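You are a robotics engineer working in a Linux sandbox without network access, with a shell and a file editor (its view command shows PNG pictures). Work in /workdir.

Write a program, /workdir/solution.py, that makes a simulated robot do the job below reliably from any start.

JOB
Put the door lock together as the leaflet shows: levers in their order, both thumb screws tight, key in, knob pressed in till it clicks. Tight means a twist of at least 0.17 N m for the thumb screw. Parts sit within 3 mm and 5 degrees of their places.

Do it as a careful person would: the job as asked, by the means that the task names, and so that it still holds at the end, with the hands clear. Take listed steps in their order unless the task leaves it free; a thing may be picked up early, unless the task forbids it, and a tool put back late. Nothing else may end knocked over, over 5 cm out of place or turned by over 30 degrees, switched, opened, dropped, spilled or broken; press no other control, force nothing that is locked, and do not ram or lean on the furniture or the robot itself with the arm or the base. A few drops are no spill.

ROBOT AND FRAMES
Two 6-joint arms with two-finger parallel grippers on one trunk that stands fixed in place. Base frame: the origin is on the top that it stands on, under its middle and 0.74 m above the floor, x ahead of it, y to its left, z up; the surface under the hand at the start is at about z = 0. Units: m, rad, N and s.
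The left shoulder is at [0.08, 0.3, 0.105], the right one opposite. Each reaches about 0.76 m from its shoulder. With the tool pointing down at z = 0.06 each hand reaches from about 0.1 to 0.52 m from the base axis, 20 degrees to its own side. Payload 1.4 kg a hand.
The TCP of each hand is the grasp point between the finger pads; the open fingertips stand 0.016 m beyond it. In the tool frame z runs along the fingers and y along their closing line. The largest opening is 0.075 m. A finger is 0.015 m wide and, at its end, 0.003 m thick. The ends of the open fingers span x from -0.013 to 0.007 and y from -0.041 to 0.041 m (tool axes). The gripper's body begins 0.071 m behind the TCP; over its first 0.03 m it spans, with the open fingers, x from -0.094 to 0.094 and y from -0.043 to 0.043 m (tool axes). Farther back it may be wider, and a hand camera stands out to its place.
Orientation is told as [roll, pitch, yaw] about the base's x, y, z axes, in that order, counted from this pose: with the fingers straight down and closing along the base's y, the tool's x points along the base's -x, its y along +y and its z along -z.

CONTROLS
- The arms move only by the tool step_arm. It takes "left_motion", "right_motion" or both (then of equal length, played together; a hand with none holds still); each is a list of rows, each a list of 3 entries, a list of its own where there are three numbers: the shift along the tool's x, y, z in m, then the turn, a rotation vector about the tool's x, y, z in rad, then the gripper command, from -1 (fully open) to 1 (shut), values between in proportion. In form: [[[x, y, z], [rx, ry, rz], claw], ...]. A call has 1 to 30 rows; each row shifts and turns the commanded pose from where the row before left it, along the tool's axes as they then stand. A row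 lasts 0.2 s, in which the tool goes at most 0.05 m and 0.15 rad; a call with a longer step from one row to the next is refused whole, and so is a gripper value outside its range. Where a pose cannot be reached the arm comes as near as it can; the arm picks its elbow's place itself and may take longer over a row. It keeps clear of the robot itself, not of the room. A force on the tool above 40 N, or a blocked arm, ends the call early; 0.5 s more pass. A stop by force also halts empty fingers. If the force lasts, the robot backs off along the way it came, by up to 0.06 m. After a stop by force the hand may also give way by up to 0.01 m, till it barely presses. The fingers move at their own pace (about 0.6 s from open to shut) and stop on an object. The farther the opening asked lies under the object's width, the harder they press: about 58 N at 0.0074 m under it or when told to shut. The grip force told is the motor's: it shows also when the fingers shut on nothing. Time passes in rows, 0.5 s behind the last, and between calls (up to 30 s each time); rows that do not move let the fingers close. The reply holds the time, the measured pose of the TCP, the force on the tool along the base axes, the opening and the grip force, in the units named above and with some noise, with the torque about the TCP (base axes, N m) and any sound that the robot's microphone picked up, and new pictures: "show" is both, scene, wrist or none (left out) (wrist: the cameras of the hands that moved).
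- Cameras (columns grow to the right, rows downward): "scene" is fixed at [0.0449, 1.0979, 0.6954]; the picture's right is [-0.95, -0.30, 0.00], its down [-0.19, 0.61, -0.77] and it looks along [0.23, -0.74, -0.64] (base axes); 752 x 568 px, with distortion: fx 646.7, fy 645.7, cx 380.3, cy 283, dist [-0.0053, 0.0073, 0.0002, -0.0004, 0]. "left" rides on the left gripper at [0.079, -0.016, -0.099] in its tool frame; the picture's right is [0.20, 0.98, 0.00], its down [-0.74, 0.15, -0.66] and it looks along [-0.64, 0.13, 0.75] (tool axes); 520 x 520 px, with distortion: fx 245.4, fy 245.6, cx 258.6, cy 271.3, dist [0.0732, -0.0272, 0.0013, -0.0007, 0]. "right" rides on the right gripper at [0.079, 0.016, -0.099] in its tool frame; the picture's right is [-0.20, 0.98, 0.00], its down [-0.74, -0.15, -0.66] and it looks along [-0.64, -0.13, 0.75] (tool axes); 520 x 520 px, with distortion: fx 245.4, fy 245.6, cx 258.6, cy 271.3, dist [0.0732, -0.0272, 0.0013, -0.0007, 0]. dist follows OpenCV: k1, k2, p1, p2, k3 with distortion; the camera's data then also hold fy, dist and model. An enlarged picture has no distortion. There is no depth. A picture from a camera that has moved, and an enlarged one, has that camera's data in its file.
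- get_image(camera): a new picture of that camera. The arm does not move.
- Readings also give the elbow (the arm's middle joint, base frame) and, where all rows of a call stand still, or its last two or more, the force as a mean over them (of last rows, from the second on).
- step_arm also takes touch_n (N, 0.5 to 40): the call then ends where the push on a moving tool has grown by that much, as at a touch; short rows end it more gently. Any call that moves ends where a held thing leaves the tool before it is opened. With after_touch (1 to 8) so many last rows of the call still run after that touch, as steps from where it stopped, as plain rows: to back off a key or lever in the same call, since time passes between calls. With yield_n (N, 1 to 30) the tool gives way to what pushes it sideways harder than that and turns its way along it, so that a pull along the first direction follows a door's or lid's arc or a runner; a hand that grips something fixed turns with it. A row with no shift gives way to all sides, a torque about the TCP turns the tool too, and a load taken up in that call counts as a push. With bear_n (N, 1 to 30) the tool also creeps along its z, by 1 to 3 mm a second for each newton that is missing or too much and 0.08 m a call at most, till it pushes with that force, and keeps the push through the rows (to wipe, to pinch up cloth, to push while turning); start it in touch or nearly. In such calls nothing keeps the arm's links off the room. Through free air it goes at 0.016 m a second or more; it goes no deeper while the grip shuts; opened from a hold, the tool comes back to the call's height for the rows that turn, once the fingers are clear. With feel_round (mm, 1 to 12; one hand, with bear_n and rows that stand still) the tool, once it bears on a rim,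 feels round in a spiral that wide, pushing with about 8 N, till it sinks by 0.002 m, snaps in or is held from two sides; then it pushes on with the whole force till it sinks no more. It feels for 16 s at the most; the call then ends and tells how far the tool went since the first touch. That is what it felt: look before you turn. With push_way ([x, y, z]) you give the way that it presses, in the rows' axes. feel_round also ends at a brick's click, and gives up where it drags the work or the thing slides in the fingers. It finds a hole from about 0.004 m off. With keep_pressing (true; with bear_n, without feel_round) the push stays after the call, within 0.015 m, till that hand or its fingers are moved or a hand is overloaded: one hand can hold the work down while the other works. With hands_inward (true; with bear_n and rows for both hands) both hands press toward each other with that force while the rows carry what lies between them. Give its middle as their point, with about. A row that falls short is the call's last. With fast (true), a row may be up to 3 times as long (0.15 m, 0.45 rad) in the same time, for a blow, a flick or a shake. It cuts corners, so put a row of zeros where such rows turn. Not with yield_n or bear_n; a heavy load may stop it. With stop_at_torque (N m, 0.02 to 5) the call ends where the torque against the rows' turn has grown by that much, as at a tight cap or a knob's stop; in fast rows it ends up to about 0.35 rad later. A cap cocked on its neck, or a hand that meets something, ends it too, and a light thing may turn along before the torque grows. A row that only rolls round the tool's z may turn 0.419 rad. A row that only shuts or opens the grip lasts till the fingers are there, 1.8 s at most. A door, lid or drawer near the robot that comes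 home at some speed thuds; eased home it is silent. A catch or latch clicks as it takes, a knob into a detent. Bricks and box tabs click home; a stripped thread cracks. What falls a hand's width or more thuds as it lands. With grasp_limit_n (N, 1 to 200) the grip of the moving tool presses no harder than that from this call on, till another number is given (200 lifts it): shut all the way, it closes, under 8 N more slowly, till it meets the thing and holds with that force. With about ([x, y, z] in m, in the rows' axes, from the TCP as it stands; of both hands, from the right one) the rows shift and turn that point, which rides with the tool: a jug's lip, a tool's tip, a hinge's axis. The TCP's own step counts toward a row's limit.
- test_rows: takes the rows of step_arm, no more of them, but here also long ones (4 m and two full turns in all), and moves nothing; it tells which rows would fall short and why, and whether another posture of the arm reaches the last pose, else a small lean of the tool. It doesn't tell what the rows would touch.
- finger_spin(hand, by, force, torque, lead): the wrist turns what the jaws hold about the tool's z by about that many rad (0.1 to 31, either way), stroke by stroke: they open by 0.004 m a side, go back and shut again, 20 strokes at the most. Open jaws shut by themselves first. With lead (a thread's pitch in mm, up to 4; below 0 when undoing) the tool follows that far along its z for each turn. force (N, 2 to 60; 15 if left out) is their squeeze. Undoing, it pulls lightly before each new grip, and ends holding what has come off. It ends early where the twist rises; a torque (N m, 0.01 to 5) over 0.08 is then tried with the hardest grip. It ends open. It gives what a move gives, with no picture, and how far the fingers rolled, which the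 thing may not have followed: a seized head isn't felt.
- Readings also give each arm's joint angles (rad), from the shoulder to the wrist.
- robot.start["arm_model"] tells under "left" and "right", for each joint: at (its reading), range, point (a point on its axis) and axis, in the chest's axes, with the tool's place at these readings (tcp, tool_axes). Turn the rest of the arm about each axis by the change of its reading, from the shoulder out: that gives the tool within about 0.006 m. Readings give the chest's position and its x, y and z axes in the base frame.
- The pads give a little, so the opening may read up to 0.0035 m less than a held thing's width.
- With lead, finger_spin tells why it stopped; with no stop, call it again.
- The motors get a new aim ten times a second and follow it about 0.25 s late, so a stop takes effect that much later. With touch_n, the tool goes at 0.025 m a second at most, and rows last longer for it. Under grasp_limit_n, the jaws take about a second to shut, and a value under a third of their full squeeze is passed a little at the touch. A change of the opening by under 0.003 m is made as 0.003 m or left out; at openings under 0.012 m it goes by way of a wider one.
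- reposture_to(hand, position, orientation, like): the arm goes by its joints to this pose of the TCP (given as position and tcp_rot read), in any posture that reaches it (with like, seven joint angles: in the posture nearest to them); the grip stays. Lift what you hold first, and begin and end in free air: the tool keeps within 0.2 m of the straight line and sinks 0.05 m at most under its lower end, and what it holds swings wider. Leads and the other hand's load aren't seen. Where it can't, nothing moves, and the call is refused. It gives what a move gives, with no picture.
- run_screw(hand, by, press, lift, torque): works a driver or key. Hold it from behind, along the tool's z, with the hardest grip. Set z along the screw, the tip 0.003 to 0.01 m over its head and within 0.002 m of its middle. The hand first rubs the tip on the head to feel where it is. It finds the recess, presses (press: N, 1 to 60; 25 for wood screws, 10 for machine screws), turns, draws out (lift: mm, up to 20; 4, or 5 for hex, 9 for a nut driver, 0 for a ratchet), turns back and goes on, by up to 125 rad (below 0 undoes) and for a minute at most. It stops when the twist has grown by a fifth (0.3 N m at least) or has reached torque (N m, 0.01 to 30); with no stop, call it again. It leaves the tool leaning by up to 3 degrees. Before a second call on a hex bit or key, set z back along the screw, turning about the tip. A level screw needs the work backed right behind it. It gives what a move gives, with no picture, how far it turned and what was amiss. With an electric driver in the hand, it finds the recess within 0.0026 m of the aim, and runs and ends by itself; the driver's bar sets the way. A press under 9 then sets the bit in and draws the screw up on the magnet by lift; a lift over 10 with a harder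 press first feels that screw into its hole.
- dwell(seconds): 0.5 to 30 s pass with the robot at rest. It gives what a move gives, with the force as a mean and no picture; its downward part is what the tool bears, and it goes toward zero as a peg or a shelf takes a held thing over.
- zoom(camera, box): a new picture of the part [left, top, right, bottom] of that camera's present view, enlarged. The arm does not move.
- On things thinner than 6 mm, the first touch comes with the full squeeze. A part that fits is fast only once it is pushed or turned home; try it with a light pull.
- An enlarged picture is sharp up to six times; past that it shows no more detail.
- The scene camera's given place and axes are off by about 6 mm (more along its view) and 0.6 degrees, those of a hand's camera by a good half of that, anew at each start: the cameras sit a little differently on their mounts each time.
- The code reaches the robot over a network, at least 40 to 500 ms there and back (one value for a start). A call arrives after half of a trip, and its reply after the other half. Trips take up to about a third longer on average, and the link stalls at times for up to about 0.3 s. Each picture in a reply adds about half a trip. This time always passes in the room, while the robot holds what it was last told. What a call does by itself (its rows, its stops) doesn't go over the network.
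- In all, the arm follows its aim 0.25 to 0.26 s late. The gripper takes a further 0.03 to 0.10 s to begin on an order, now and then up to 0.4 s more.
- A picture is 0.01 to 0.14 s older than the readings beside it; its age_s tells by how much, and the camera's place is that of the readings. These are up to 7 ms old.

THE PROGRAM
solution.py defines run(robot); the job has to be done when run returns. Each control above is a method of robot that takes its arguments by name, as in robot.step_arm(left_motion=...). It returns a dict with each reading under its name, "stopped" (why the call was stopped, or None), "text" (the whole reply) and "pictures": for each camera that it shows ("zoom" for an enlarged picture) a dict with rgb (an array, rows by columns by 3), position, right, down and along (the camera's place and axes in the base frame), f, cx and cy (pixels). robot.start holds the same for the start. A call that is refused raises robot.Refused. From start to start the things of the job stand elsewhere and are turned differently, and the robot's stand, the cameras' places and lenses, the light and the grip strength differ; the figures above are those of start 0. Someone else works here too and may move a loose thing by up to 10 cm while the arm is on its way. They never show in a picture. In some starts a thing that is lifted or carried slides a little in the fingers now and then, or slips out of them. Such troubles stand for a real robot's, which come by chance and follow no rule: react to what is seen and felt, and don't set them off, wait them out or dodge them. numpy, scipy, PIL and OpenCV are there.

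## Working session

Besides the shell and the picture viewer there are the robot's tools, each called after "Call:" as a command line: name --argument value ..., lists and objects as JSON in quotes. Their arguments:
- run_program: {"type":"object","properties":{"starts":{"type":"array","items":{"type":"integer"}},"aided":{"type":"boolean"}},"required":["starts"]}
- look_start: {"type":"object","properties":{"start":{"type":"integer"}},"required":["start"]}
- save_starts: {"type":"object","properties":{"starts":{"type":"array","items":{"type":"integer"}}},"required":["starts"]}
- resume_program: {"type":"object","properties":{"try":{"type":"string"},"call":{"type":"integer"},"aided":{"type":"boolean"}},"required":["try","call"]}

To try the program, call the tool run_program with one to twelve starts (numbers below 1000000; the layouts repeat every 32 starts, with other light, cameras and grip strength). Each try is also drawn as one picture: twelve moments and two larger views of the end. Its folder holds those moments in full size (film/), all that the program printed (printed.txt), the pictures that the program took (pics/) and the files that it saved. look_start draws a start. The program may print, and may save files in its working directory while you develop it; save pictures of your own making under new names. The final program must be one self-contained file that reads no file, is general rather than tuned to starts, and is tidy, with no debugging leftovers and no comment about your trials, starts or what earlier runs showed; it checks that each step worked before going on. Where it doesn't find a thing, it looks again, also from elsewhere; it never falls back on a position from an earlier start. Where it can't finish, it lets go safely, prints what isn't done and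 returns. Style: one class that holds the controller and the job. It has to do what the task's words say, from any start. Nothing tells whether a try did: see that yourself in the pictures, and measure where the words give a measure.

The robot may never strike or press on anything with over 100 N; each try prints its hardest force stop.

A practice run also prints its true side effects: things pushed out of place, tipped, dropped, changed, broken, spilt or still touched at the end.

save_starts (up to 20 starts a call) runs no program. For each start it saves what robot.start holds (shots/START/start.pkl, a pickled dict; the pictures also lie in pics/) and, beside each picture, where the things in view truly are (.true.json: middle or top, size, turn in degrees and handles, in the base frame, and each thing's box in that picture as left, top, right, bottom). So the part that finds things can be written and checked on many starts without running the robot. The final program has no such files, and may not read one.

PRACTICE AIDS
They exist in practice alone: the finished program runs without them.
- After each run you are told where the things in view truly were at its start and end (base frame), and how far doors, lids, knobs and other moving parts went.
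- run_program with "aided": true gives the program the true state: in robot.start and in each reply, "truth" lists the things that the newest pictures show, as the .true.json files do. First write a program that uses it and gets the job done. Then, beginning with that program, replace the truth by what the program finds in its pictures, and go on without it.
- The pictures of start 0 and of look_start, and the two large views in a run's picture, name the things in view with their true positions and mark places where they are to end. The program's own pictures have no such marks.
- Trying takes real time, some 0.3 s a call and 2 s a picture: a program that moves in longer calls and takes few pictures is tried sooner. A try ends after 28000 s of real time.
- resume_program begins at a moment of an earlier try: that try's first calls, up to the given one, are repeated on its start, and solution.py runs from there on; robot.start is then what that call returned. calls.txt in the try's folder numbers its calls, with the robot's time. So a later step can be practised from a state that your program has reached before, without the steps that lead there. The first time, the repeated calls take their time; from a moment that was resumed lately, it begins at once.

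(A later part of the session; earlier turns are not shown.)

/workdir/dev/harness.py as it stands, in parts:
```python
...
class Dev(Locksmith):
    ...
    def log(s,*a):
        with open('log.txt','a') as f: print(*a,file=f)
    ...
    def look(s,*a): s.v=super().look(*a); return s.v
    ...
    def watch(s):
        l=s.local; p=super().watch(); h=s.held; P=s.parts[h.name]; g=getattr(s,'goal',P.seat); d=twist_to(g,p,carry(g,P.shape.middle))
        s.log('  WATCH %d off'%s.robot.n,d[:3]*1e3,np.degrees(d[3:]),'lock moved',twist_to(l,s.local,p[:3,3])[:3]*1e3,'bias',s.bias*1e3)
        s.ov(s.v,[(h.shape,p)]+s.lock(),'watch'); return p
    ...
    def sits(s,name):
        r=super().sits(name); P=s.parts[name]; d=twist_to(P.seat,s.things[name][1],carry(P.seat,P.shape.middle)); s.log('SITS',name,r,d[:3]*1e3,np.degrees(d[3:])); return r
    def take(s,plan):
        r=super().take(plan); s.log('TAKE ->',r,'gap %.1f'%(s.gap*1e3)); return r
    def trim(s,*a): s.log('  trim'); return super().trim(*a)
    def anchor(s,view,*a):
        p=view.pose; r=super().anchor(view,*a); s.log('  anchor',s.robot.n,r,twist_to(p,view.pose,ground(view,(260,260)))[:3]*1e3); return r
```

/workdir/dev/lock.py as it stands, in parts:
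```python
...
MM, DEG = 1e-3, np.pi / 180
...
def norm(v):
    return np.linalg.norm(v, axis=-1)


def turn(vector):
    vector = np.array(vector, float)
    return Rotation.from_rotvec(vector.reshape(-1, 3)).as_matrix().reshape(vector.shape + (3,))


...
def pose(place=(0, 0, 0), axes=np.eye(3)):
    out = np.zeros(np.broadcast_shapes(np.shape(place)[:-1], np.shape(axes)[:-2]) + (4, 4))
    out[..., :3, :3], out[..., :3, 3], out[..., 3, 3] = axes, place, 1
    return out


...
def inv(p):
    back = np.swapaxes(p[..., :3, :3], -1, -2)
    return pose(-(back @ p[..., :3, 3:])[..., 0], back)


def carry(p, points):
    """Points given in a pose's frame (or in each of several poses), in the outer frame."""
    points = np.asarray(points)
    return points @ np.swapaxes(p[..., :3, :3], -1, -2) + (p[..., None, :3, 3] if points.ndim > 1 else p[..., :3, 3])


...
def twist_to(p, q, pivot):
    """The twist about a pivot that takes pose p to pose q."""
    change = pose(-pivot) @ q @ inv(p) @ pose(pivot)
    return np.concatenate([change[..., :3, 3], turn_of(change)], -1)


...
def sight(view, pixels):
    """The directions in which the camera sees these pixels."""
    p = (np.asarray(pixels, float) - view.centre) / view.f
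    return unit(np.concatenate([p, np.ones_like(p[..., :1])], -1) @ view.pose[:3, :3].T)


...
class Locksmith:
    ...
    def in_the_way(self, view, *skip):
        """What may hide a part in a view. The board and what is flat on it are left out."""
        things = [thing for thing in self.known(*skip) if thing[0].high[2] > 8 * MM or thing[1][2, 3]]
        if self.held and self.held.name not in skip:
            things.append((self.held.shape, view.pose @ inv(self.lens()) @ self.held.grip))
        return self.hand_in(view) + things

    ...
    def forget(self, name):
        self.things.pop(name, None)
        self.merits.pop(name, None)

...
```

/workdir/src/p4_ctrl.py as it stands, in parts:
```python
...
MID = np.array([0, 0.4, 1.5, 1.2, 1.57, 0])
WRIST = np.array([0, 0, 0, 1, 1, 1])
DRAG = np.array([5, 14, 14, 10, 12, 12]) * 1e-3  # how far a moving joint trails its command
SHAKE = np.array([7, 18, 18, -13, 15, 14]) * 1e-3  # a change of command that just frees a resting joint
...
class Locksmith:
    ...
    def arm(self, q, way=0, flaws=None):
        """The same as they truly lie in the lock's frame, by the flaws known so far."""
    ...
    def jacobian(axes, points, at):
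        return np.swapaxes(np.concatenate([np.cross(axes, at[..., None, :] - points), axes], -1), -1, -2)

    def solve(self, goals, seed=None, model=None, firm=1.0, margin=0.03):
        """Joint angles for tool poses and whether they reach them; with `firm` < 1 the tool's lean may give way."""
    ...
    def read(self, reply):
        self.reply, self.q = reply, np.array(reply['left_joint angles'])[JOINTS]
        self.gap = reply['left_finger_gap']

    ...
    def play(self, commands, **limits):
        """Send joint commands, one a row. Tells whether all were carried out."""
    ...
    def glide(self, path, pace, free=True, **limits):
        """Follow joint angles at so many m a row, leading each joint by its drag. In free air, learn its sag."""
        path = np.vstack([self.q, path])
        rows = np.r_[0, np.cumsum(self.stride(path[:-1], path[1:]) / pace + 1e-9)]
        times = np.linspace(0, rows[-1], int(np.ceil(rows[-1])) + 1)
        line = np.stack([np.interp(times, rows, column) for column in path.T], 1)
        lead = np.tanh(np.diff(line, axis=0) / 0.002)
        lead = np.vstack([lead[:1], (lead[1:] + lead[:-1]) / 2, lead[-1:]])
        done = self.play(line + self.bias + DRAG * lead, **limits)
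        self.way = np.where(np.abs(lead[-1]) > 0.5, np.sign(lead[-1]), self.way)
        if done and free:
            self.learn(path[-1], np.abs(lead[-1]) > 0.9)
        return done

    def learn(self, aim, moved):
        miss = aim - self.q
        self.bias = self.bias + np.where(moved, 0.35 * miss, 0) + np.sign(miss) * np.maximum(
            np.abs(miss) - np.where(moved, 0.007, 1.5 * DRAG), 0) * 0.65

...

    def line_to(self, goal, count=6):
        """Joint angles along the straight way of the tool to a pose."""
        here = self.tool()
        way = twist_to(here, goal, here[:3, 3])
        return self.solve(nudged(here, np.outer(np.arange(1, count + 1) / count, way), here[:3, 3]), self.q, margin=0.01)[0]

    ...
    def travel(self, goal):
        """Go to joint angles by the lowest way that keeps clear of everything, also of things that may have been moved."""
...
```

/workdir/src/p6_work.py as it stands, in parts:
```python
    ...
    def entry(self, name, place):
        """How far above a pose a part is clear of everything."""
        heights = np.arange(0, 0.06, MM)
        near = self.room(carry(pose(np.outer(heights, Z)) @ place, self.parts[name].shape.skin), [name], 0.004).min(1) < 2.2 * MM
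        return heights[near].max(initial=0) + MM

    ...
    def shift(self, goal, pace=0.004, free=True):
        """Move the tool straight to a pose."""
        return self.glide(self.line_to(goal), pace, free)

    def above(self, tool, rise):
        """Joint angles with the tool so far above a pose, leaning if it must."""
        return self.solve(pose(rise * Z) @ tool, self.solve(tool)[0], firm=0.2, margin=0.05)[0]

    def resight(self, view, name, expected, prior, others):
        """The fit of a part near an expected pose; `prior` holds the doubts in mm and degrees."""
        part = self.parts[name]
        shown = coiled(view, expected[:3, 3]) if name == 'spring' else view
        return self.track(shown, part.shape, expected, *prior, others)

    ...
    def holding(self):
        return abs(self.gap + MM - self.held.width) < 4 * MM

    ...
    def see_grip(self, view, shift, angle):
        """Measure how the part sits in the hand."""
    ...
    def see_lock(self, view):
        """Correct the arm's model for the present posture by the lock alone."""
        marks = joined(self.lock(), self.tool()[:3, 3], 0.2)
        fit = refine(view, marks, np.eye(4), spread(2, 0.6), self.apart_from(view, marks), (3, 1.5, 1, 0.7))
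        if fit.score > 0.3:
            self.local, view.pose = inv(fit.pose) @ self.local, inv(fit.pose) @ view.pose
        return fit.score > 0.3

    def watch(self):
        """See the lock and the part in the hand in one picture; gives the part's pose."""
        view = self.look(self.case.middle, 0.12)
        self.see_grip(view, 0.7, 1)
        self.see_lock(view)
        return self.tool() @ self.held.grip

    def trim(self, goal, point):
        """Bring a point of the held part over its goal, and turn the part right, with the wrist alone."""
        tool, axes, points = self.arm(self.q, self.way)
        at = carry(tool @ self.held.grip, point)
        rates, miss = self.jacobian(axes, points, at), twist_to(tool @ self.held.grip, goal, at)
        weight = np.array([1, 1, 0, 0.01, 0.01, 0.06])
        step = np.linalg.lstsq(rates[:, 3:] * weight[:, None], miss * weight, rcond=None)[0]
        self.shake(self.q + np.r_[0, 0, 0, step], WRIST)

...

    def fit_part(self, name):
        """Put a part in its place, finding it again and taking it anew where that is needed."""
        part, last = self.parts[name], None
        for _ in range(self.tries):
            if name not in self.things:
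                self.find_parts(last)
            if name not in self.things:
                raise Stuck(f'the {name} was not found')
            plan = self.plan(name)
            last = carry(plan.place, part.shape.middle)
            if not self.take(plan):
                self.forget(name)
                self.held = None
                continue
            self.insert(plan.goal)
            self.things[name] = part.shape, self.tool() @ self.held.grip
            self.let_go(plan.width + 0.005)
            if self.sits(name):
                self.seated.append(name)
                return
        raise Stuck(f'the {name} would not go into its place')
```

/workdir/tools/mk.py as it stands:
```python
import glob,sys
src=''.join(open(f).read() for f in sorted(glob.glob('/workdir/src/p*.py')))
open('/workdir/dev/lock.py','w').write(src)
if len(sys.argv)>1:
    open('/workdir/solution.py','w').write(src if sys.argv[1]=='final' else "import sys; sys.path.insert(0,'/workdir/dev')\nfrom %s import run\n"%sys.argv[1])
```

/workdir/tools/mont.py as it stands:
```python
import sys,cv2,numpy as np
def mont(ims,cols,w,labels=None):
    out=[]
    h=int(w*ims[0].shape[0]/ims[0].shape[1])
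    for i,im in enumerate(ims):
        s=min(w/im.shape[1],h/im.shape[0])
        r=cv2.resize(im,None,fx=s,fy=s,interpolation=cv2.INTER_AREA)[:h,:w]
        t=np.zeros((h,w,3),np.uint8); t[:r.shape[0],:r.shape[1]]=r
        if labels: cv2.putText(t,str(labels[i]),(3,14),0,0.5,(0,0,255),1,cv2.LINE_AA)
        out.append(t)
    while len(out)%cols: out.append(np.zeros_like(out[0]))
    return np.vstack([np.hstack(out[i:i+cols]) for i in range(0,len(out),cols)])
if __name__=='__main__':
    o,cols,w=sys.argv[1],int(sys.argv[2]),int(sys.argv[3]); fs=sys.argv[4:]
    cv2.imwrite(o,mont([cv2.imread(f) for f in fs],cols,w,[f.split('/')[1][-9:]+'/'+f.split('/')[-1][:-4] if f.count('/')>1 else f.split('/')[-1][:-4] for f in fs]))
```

```bash
cd /workdir && sed -n '1,/checkpoint found/p' runs/019_start7/log.txt | grep -E 'id |examine|checkp' | sed 's/array//; s/  */ /g' | cut -c1-130; sed -n '/checkpoint found/,$p' runs/019_start7/log.txt | sed 's/  */ /g' | grep -v see_grip | head -70 | cut -c1-170
```

```text
== checkpoint lock call 12 t 31 real 28
 id 34 [('first screw', 0.58), ('knob', 0.46), ('latch bolt', 0.09)]
 id 34 [('knob', 0.46), ('latch bolt', 0.09), ('brass lever', 0.09)]
examine [-361.8 -14.5] -> [('knob', ([-321., -29., 7., -98., 26., 133.])), ('first screw', array([-309., -46., -0., 0., -1., 17.])
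 id 40 [('follower', 0.55), ('second screw', 0.13)]
examine [-155.1 45.1] -> [('follower', ([-152., 47., -0., -0., 0., -19.]))] 23s
 id 46 [('latch bolt', 0.58), ('dead bolt', 0.15)]
examine [-258.2 117.8] -> [('latch bolt', ([-247., 105., -0., 0., -0., 0.]))] 19s
 id 52 [('cover', 0.58), ('dead bolt', 0.42), ('second screw', 0.13)]
examine [192.3 131. ] -> [('cover', ([216., 95., 13., -0., -0., 0.]))] 17s
 id 58 [('blue lever', 0.56), ('copper lever', 0.36), ('brass lever', 0.35)]
examine [141.9 -72.7] -> [('blue lever', ([187., -75., 9., 0., 0., 0.]))] 17s
 id 64 [('dead bolt', 0.19), ('copper lever', 0.13), ('spring', 0.12)]
examine [310.6 258. ] -> [] 15s
 id 71 [('second screw', 0.5)]
examine [-174.3 -114.4] -> [('second screw', ([-171., -111., 0., -1., 0., -10.]))] 18s
 id 77 [('brass lever', 0.55), ('copper lever', 0.39)]
examine [143.3 -17.7] -> [('brass lever', ([186., -20., 9., -1., -0., -0.]))] 14s
 id 83 [('copper lever', 0.59), ('dead bolt', 0.16)]
examine [ 140.5 -127.7] -> [('copper lever', ([ 187., -130., 9., 1., -0., 0.]))] 16s
 id 89 [('spring', 0.31), ('key', 0.03)]
examine [-21.8 171.7] -> [('spring', ([ -5., 176., -9., 102., 4., -133.]))] 14s
 id 95 [('key', 0.33), ('dead bolt', 0.05)]
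 id 95 []
examine [ 55.5 -125.5] -> [('key', ([ 54., -124., 1., 1., -2., -1.]))] 16s
 id 101 [('dead bolt', 0.49)]
examine [-260.1 -142.2] -> [('dead bolt', ([-283., -157., 1., 1., -0., 15.]))] 15s
== checkpoint found call 101 t 226 real 267
== checkpoint found call 101 t 226 real 267
PLAN latch bolt final tip [22. 0. 3.] w 7.6+14 pick lean 0 goal lean 0 goal [24.7 26. 7. 0. 0. 0. ] 0s
 [102] step 19 z81.0 F[-7.7 -2.8 -2.3] gap22.0 g0 
 take 103 latch bolt score 0.56 n 624 [1.3 0.4 0.3] [-0.2 -0.4 0. ]
 [104] step 10 z50.5 F[0.1 1. 1.2] gap22.0 g0 
 [105] step 12 z44.4 F[1. 0.6 0. ] gap22.0 g0 
 take 106 latch bolt score 0.57 n 537 [ 0.1 -0.3 -0.2] [ 0.3 -0.2 0.1]
 [107] step 3 z38.4 F[5.5 3. 1.2] gap22.0 g0 
 [108] step 12 z38.1 F[-1.6 -1.1 -0.9] gap22.0 g0 
 [109] step 3 z35.4 F[0.6 0.5 1.9] gap22.0 g0 
 [110] step 3 z35.1 F[3.3 0.6 4.4] gap7.5 g56 
 [111] step 5 z46.5 F[-3.4 -1.5 -3.9] gap7.5 g56 
TAKE -> True gap 7.5
 [112] step 14 z69.2 F[ 5.4 -0.2 -0.8] gap7.5 g56 
 anchor 113 True [ 0.5 -0.7 0. ]
 WATCH 115 off [-1.5 -1.8 28. ] [-1.7 -0.2 0.8] lock moved [-0.2 0.3 -0.1] bias [ 3.1 -7.9 -6. -3.7 -1.8 7.7]
 [116] step 4 z62.4 F[ 5.1 -0.3 1.6] gap7.5 g56 
 [117] step 10 z60.8 F[ 0.5 -0.2 -0.7] gap7.5 g56 
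 WATCH 118 off [-1.8 1.1 19.8] [ 0.1 -2.3 0.1] lock moved [-0.3 -0. 0.2] bias [ 4.8 -8.8 -2.8 -17.2 -1.4 6.1]
 trim
 [119] step 9 z61.1 F[ 0.1 0.1 -1.7] gap7.5 g56 
 WATCH 120 off [-1.2 1.1 19.9] [ 0.2 -2.5 -0. ] lock moved [-0.9 0.2 0.1] bias [ 4.8 -8.8 -2.8 -17.1 -3.5 5. ]
 trim
 [121] step 9 z61.2 F[0.7 0. 0.2] gap7.5 g57 
 WATCH 122 off [-0.7 1.1 19.9] [ 0.3 -2.6 0.1] lock moved [ 0.1 -0.1 -0.2] bias [ 4.8 -8.8 -2.8 -16.3 -5.3 3.9]
 trim
 [123] step 9 z61.2 F[ 1.3 0.1 -1.7] gap7.5 g56 
 WATCH 124 off [-0.7 1. 19.7] [ 0.2 -2.7 0. ] lock moved [ 0.4 -0.1 -0.1] bias [ 4.8 -8.8 -2.8 -15.3 -6.8 4. ]
 trim
 [125] step 9 z61.0 F[ 1.2 0.2 -1.4] gap7.5 g56 
 WATCH 126 off [-0.4 1.1 19.7] [ 0.3 -2.8 0.1] lock moved [-0.4 0.2 0.1] bias [ 4.8 -8.8 -2.8 -14.3 -7.7 3. ]
 trim
 [127] step 9 z61.0 F[-0.4 0.2 -0.9] gap7.5 g56 
 WATCH 128 off [-0.3 1. 19.7] [ 0.3 -2.8 -0. ] lock moved [ 0.3 -0.2 0.2] bias [ 4.8 -8.8 -2.8 -13.6 -7.9 2.6]
 trim
 [129] step 9 z61.0 F[ 1.1 -1.2 -1.1] gap7.5 g56 
 WATCH 130 off [-0.1 1. 19.6] [ 0.2 -2.9 0. ] lock moved [ 0.5 -0.2 -0.1] bias [ 4.8 -8.8 -2.8 -12.6 -7.6 2. ]
 trim
 [131] step 9 z61.0 F[ 0.2 -0.2 -2.5] gap7.5 g56 
 WATCH 132 off [-0.1 0.8 19.5] [ 0.2 -2.9 -0.1] lock moved [-0.2 0.1 -0. ] bias [ 4.8 -8.8 -2.8 -12.3 -7.3 2.2]
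 trim
 [133] step 9 z60.9 F[-1.9 -0.1 -1.9] gap7.5 g56 
 WATCH 134 off [-0.3 0.7 19.6] [ 0.2 -2.9 -0.1] lock moved [-0.2 0.3 0.1] bias [ 4.8 -8.8 -2.8 -12.2 -7.8 2.6]
 trim
 [135] step 9 z60.9 F[-0.6 -0.1 -1. ] gap7.5 g56 
 WATCH 136 off [-0.3 0.8 19.5] [ 0.3 -2.8 -0. ] lock moved [-0.2 0.1 -0. ] bias [ 4.8 -8.8 -2.8 -11.4 -8.2 2.5]
 trim
 [137] step 9 z61.0 F[-0.8 -1.5 -2.2] gap7.5 g56 
 WATCH 138 off [ 0.1 0.9 19.5] [ 0.3 -3. -0. ] lock moved [-0. -0.1 -0.1] bias [ 4.8 -8.8 -2.8 -10.7 -8. 2.1]
 trim
 [139] step 9 z61.0 F[-0.5 0.1 -2. ] gap7.5 g56 
 WATCH 140 off [ 0.2 0.8 19.6] [ 0.3 -3. -0.1] lock moved [0. 0. 0.1] bias [ 4.8 -8.8 -2.8 -9.9 -7.7 2.4]
 trim
 [141] step 9 z60.9 F[-0.8 0.1 -2.3] gap7.5 g56 
 WATCH 142 off [ 0.1 0.9 19.5] [ 0.3 -2.9 -0. ] lock moved [-0.1 -0. -0.1] bias [ 4.8 -8.8 -2.8 -9.2 -7.3 2.3]
 trim
 [143] step 9 z60.9 F[-1.2 0.3 -2.4] gap7.5 g56 
 WATCH 144 off [ 0.1 0.7 19.6] [ 0.2 -2.9 -0.1] lock moved [-0.3 -0.2 0. ] bias [ 4.8 -8.8 -2.8 -9.2 -6.8 2.5]
 trim
 [145] step 9 z60.8 F[-0.7 0.1 -2.4] gap7.5 g56 
 WATCH 146 off [-0. 0.8 19.5] [ 0.3 -2.9 -0. ] lock moved [ 0.2 -0.1 0. ] bias [ 4.8 -8.8 -2.8 -9. -6.6 2.4]
 trim
 [147] step 9 z60.8 F[-2.2 -0.3 -1.7] gap7.5 g56 
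 WATCH 148 off [ 0.1 0.8 19.6] [ 0.3 -2.9 -0.1] lock moved [0.5 0. 0.3] bias [ 4.8 -8.8 -2.8 -8.8 -6.3 2.3]
 trim
 [149] step 9 z60.9 F[-1.7 -0.2 -3.5] gap7.5 g56 
 WATCH 150 off [ 0.1 0.7 19.6] [ 0.2 -2.9 -0. ] lock moved [-0.4 0.1 -0.5] bias [ 4.8 -8.8 -2.8 -8.8 -6. 1.9]
 trim
 [151] step 9 z60.9 F[-1.9 0.1 -2.3] gap7.5 g57 
 WATCH 152 off [-0.2 0.8 19.5] [ 0.2 -2.8 -0.1] lock moved [ 0.4 -0.1 -0. ] bias [ 4.8 -8.8 -2.8 -8.3 -6.4 1.3]
```

```bash
cd /workdir && sed -n '/checkpoint found/,$p' runs/019_start7/log.txt | sed 's/  */ /g' | grep see_grip | head -5; tail -9 runs/019_start7/log.txt | sed 's/  */ /g' | cut -c1-170; python tools/mont.py view/m.jpg 3 600 runs/019_start7/ov/{0106*,0114*,0115*,0118*,0152*,0178*}
```

```text
 see_grip 114 latch bolt score 0.60 n 317 [-0.1 0.1 -0.6] [-0.9 -0.1 -0.5]
 see_grip 115 latch bolt score 0.60 n 317 [-0.1 0. 0.1] [-0.2 0.1 -0. ]
 see_grip 118 latch bolt score 0.58 n 321 [ 0.1 -0. 0.6] [-0.1 2.6 0.2]
 see_grip 120 latch bolt score 0.59 n 323 [ 0. -0.1 -0.1] [0.1 0.1 0. ]
 see_grip 122 latch bolt score 0.59 n 322 [-0. 0. 0.] [ 0. -0. -0.]
 see_grip 174 latch bolt score 0.58 n 322 [ 0. -0. -0.] [-0. -0. 0.]
 WATCH 174 off [-0. 0.9 19.8] [ 0.2 -2.8 -0. ] lock moved [ 0.4 -0. -0.1] bias [ 4.8 -8.8 -2.8 -4.5 -8.1 1.7]
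 trim
 [175] step 9 z61.0 F[ 1.1 -0.1 -1.2] gap7.5 g56 
INSERT -> 0.019903477531310932
 [176] step 3 z61.1 F[ 1.2 1. -1. ] gap12.5 g0 
 [177] step 9 z91.1 F[ 0.5 -0.4 -3.4] gap12.5 g0 
 sits 178 latch bolt score 0.29 n 565 [ 3.5 2.1 -1.9] [-0.5 0.4 -2.9]
SITS latch bolt False [ 3. 2.3 18.2] [-0.4 -2.3 -2.8]
```

View /workdir/view/m.jpg

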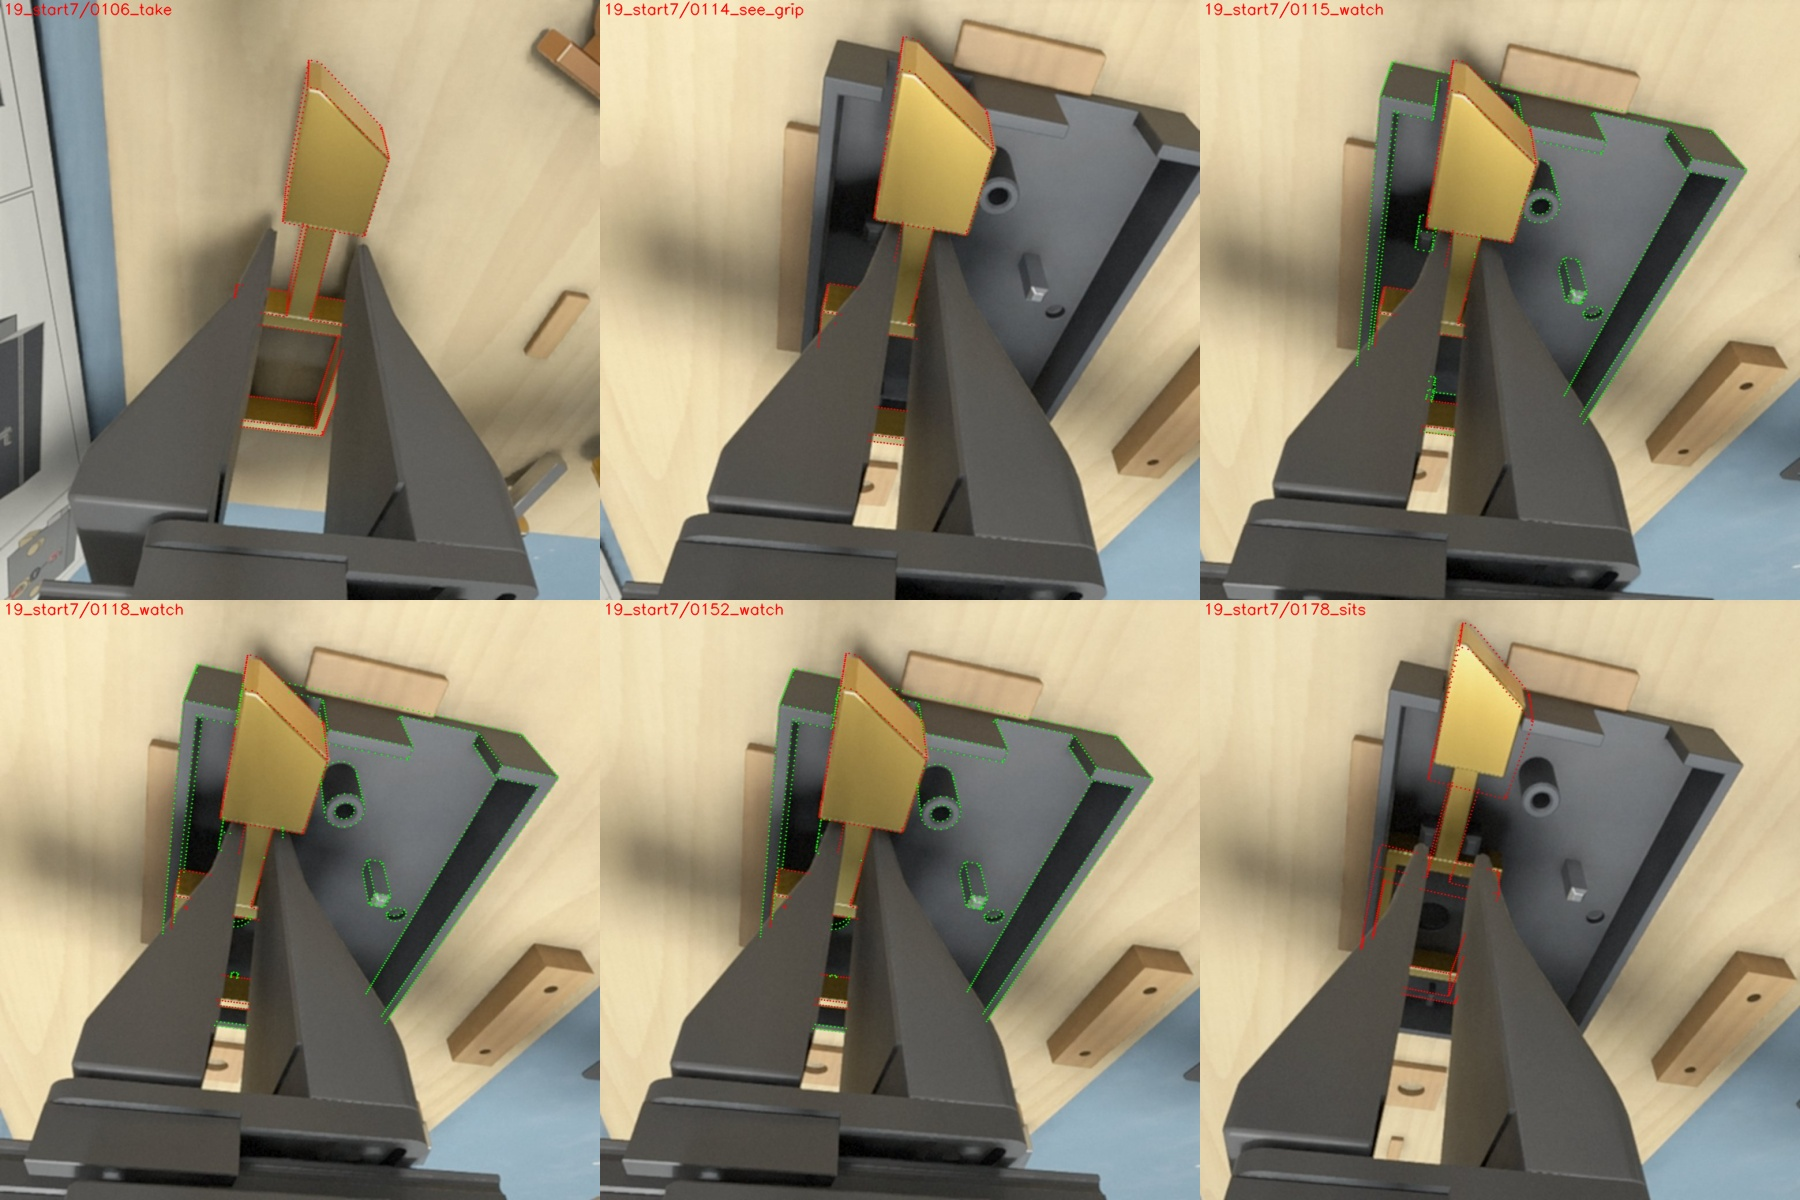

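```bash
cd /workdir && python - <<'E'
s=open('src/p4_ctrl.py').read()
a=s.index('    def learn('); b=s.index('    def line_to(')
s=s[:a]+'''    def learn(self, aim, gain):
        """Take up a share of each joint's miss, and most of what friction cannot account for."""
        miss = aim - self.q
        self.bias = self.bias + gain * miss + np.sign(miss) * np.maximum(np.abs(miss) - np.where(gain, 0.007, 1.5 * DRAG), 0) * (1 - gain)

    def shake(self, aim, joints=1, free=True, size=2.3):
        """Bring joints to rest at their aims by a dying quiver, which takes the friction out."""
        sizes = np.linspace(size, 1, 8) * (-1) ** np.arange(8)
        self.play(np.where(joints, aim + self.bias, self.command) + np.outer(np.r_[sizes, 0], SHAKE * joints))
        self.way = self.way * (1 - joints)
        if free:
            self.learn(np.where(joints, aim, self.q), (0.4 + 0.3 * WRIST) * joints)

    def dip(self, angle, free):
        """Turn the shoulder alone, which raises or lowers the hand along a true arc."""
        aim = np.where(SHOULDER, angle, self.q)
        way = np.sign(aim - self.q)
        end = np.where(SHOULDER, aim + self.bias + DRAG * way, self.command)
        self.play(np.linspace(self.command, end, int(norm(end - self.command) / 0.01) + 2)[1:])
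        if free:
            self.learn(np.where(SHOULDER, aim, self.q), 0.4 * SHOULDER)

'''+s[b:]
s=s.replace("self.learn(path[-1], np.abs(lead[-1]) > 0.9)","self.learn(path[-1], 0.35 * (np.abs(lead[-1]) > 0.9))")
s=s.replace("WRIST = np.array([0, 0, 0, 1, 1, 1])","SHOULDER, WRIST = np.array([(0, 1, 0, 0, 0, 0), (0, 0, 0, 1, 1, 1)])")
open('src/p4_ctrl.py','w').write(s)
s=open('src/p6_work.py').read()
a=s.index('    def trim('); b=s.index('    def fit_part(')
s=s[:a]+'''    def over(self, goal, foot, level, q):
        """Joint angles that put the held part's foot so far over its goal; only shoulder and wrist differ from q."""
        q, free, weight = q.copy(), (SHOULDER + WRIST) > 0, np.array([1, 1, 1, 0.005, 0.005, 0.05])
        for _ in range(3):
            tool, axes, points = self.arm(q, self.way)
            at = carry(tool @ self.held.grip, foot)
            miss = twist_to(tool @ self.held.grip, pose(level * Z) @ goal, at)
            q[free] += np.linalg.lstsq(self.jacobian(axes, points, at)[:, free] * weight[:, None], miss * weight, rcond=None)[0]
        return q

    def lower(self, goal):
        """Lower the held part to a pose from above, lining it up by sight. Tells whether it got there."""
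        held, rng = self.held, np.random.default_rng()
        heights = carry(goal, held.shape.skin)[:, 2]
        sole = held.shape.skin[heights < heights.min() + 2 * MM]
        foot, sill = (sole.min(0) + sole.max(0)) / 2, self.entry(held.name, goal) - 2.5 * MM
        hover = self.over(goal, foot, sill + 0.009, self.solve(goal @ inv(held.grip), self.q)[0])
        self.glide(hover[None], 0.005)
        self.shake(hover)
        aim, asked, trims, stalls = goal, np.inf, 0, 0
        for _ in range(22):
            if not self.holding():
                break
            height = (carry(self.watch(), foot) - carry(goal, foot))[2]
            stalled = height > asked + 2 * MM and height < sill + 3 * MM
            stalls = (stalls + 1) * stalled
            if height < (1 + 1.2 * stalled) * MM:
                return True
            if stalls == 1:
                asked -= 3 * MM
                self.shake(self.over(aim, foot, height, self.q), WRIST, False, 4)
                self.dip(self.over(aim, foot, asked, self.q)[1], False)
            elif stalls:
                sill, asked, trims = height, np.inf, 0
                aim = pose(0.5 * MM * turn(Z * rng.uniform(0, 2 * np.pi))[:, 0]) @ goal
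                self.dip(self.over(aim, foot, sill + 4 * MM, self.q)[1], False)
            elif height > sill + 0.5 * MM:
                q = self.over(aim, foot, sill, self.q)
                meets = self.arm(np.where(SHOULDER, q, self.q), self.way)[0] @ held.grip
                if norm((carry(meets, sole) - carry(aim, sole))[:, :2]).max() > (0.3 + 0.1 * trims) * MM:
                    trims += 1
                    self.shake(q, WRIST)
                    if height > sill + 7 * MM:
                        self.dip(self.over(aim, foot, sill + 4 * MM, self.q)[1], True)
                else:
                    asked = max(sill - 4 * MM, -2 * MM)
                    self.dip(self.over(aim, foot, asked, self.q)[1], False)
            else:
                asked = max(height - 7 * MM, -2 * MM)
                self.shake(self.over(goal, foot, (height + max(asked, 0)) / 2, self.q), WRIST, False)
                self.dip(self.over(goal, foot, asked, self.q)[1], False)
        return False

    def insert(self, goal):
        """Bring the held part to a pose, starting over where it jams. Tells whether it got there."""
        held = self.held
        for attempt in range(3):
            if attempt:
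                self.shift(pose((self.entry(held.name, self.tool() @ held.grip) + 0.01) * Z) @ self.tool(), 0.004, False)
            self.travel(self.above(goal @ inv(held.grip), self.entry(held.name, goal) + 0.014))
            if not self.holding():
                break
            self.anchor(self.look(self.case.middle, 0.16), 4, 1.5)
            self.see_grip(self.look(carry(self.tool() @ held.grip, held.shape.middle), held.shape.size / 2 + 0.015), 2, 4)
            if self.lower(goal):
                return True
        return False

    def sits(self, name):
        """Look whether a part sits in its place."""
        part, left = self.parts[name], self.things[name][1]
        view = self.look(self.case.middle, 0.12)
        self.see_lock(view)
        misses = twist_to(part.seat @ part.turns, left, carry(part.seat, part.shape.middle))
        seat = part.seat @ part.turns[norm(misses[:, 3:]).argmin()]
        fit = max((self.resight(view, name, guess, (1.5, 2), self.in_the_way(view, name)) for guess in (seat, left)), key=lambda fit: fit.score)
        self.things[name] = part.shape, fit.pose
        if fit.score < part.clear:
            self.forget(name)
        miss = twist_to(seat, fit.pose, carry(seat, part.shape.middle))
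        return fit.score > part.clear and norm(miss[:3]) < 2.4 * MM and norm(miss[3:]) < 4.5 * DEG

'''+s[b:]
open('src/p6_work.py','w').write(s)
s=open('dev/harness.py').read()
s=s.replace("    def trim(s,*a): s.log('  trim'); return super().trim(*a)\n","    def dip(s,a,f): q=s.q[1]; super().dip(a,f); s.log('  dip %.0f -> %.0f'%((a-q)*1e3,(s.q[1]-q)*1e3))\n")
s=s.replace("d=twist_to(g,p,carry(g,P.shape.middle))\n        s.log('  WATCH","d=twist_to(g,p,carry(g,P.shape.middle*(1,1,h.name=='spring')))\n        s.log('  WATCH")
s=s.replace("r=super().sits(name); P=s.parts[name];","r=super().sits(name); P=s.parts[name]\n        if name not in s.things: s.log('SITS',name,'not seen'); return r\n        0;")
open('dev/harness.py','w').write(s)
E
echo '{"ck":"/workdir/runs/019_start7/ck_found.pkl","parts":["latch bolt","follower","spring","dead bolt","brass lever","copper lever","blue lever","cover"]}' > dev/cfg.json; python tools/mk.py exp; cd dev; python -c "import exp"
cat > /workdir/tools/lg.sh <<'E'
#!/bin/bash
# lg.sh RUN [from-pattern] [drop-regex]
sed -n "/${2:-.}/,\$p" /workdir/runs/$1*/log.txt | sed 's/  */ /g; s/\[ /[/g; s/\. / /g; s/\.\]/]/g; s/-0\([] ]\)/0\1/g' | grep -Ev "${3:-^ \[|see_grip}" | cut -c1-${W:-150}
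E
chmod +x /workdir/tools/lg.sh
```

```text
(no output)
```

Call:
resume_program --try "019_start7" --call 101

```text
start 7: the program ran to its end; ended at 352 s after 87 calls; force stops 0; side effects: none; picture: runs/020_start7/film.png
truly, at the start (base frame, m): latch bolt middle [0.435, 0.495, 0.022], turned -90.0 degrees; spindle follower middle [0.378, 0.406, 0.026], turned -109.0 degrees; coil spring middle [0.505, 0.267, 0.006], turned -81.0 degrees; dead bolt middle [0.173, 0.532, 0.022], turned -75.0 degrees; brass lock lever middle [0.31, 0.064, 0.023], turned -90.0 degrees; copper lock lever middle [0.2, 0.064, 0.023], turned -90.0 degrees; blued lock lever middle [0.255, 0.064, 0.023], turned -90.0 degrees; lock cover middle [0.425, 0.035, 0.03], turned -90.0 degrees; door key middle [0.205, 0.198, 0.05], turned -90.0 degrees; thumb screw middle [0.284, 0.557, 0.025], turned 174.0 degrees; thumb screw middle [0.219, 0.421, 0.025], turned 55.0 degrees; door knob middle [0.317, 0.607, 0.027], turned -112.0 degrees; lock case middle [0.33, 0.25, 0.026], turned -90.0 degrees; lock parts board middle [0.33, 0.25, 0.026], turned -90.0 degrees; door lock leaflet middle [0.61, 0.516, 0.133], turned -91.0 degrees; striped cloth middle [0.626, -0.116, 0.026], its own corners [[0.558, -0.107, 0.001], [0.621, -0.235, 0.001], [0.604, -0.209, 0.057], [0.653, 0.046, 0.001]], 18% lying open
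truly, at the end (base frame, m): latch bolt middle [0.356, 0.226, 0.029], turned -90.0 degrees; spindle follower middle [0.355, 0.274, 0.03], turned -92.0 degrees; coil spring middle [0.505, 0.267, 0.006], turned -81.0 degrees; dead bolt middle [0.173, 0.532, 0.022], turned -75.0 degrees; brass lock lever middle [0.31, 0.064, 0.023], turned -90.0 degrees; blued lock lever middle [0.255, 0.064, 0.023], turned -90.0 degrees; lock cover middle [0.425, 0.035, 0.03], turned -90.0 degrees; door key middle [0.205, 0.198, 0.05], turned -90.0 degrees; thumb screw middle [0.284, 0.557, 0.025], turned 174.0 degrees; thumb screw middle [0.219, 0.421, 0.025], turned 55.0 degrees; door knob middle [0.317, 0.607, 0.027], turned -112.0 degrees; lock case middle [0.33, 0.25, 0.026], turned -90.0 degrees; lock parts board middle [0.33, 0.25, 0.026], turned -90.0 degrees; striped cloth middle [0.626, -0.116, 0.026], its own corners [[0.558, -0.107, 0.001], [0.621, -0.235, 0.001], [0.604, -0.209, 0.057], [0.653, 0.046, 0.001]], 18% lying open; door lock leaflet middle [0.61, 0.516, 0.133], turned -91.0 degrees
Traceback (most recent call last):
  File "/workdir/dev/exp.py", line 8, in run
    s.fit_part(name); s.keep(name)
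    ~~~~~~~~~~^^^^^^
  File "/workdir/dev/lock.py", line 1466, in fit_part
    plan = self.plan(name)
  File "/workdir/dev/harness.py", line 57, in plan
    t=time.time(); P=super().plan(name); g=P.goal@P.grip
                     ~~~~~~~~~~~~^^^^^^
  File "/workdir/dev/lock.py", line 1292, in plan
    raise Stuck(f'the {name} lies where the hand cannot take it')
lock.Stuck: the spring lies where the hand cannot take it

['latch bolt', 'follower'] 188 171.09093737602234
```

```bash
cd /workdir && wc -l src/*.py dev/*.py tools/* && ls runs | tail -5
```

```text
     80 src/p0_head.py
    196 src/p1_shapes.py
    163 src/p2_parts.py
    171 src/p3_vision.py
    279 src/p4_ctrl.py
    320 src/p5_see.py
    269 src/p6_work.py
     54 dev/basic.py
     56 dev/d.py
     28 dev/dbg.py
     10 dev/exp.py
     17 dev/exp2.py
     33 dev/exp_survey.py
     20 dev/fake.py
     50 dev/fit2.py
     67 dev/fitgeo.py
     79 dev/harness.py
   1478 dev/lock.py
     15 dev/shapes.py
    326 dev/vis.py
      0 tools/__pycache__
     18 tools/c1.py
     45 tools/c2.py
     16 tools/c3.py
     12 tools/c4.py
     12 tools/c5.py
      9 tools/c6.py
     48 tools/c7.py
     35 tools/g_case.py
     34 tools/g_case2.py
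     29 tools/g_finger.py
     12 tools/g_fix.py
     32 tools/g_key.py
     11 tools/g_lev.py
     47 tools/g_parts.py
     13 tools/leaf.py
      3 tools/lg.sh
      5 tools/mk.py
     15 tools/mont.py
     14 tools/parts.py
     10 tools/showlog.py
     14 tools/summ.py
     19 tools/t1.py
      9 tools/t2.py
     21 tools/t3.py
      9 tools/t4.py
     16 tools/t_blob.py
     26 tools/t_body.py
     25 tools/t_body2.py
      6 tools/t_case.py
     29 tools/t_id.py
     13 tools/t_plan.py
   4318 totalwc: tools/__pycache__: Is a directory
```

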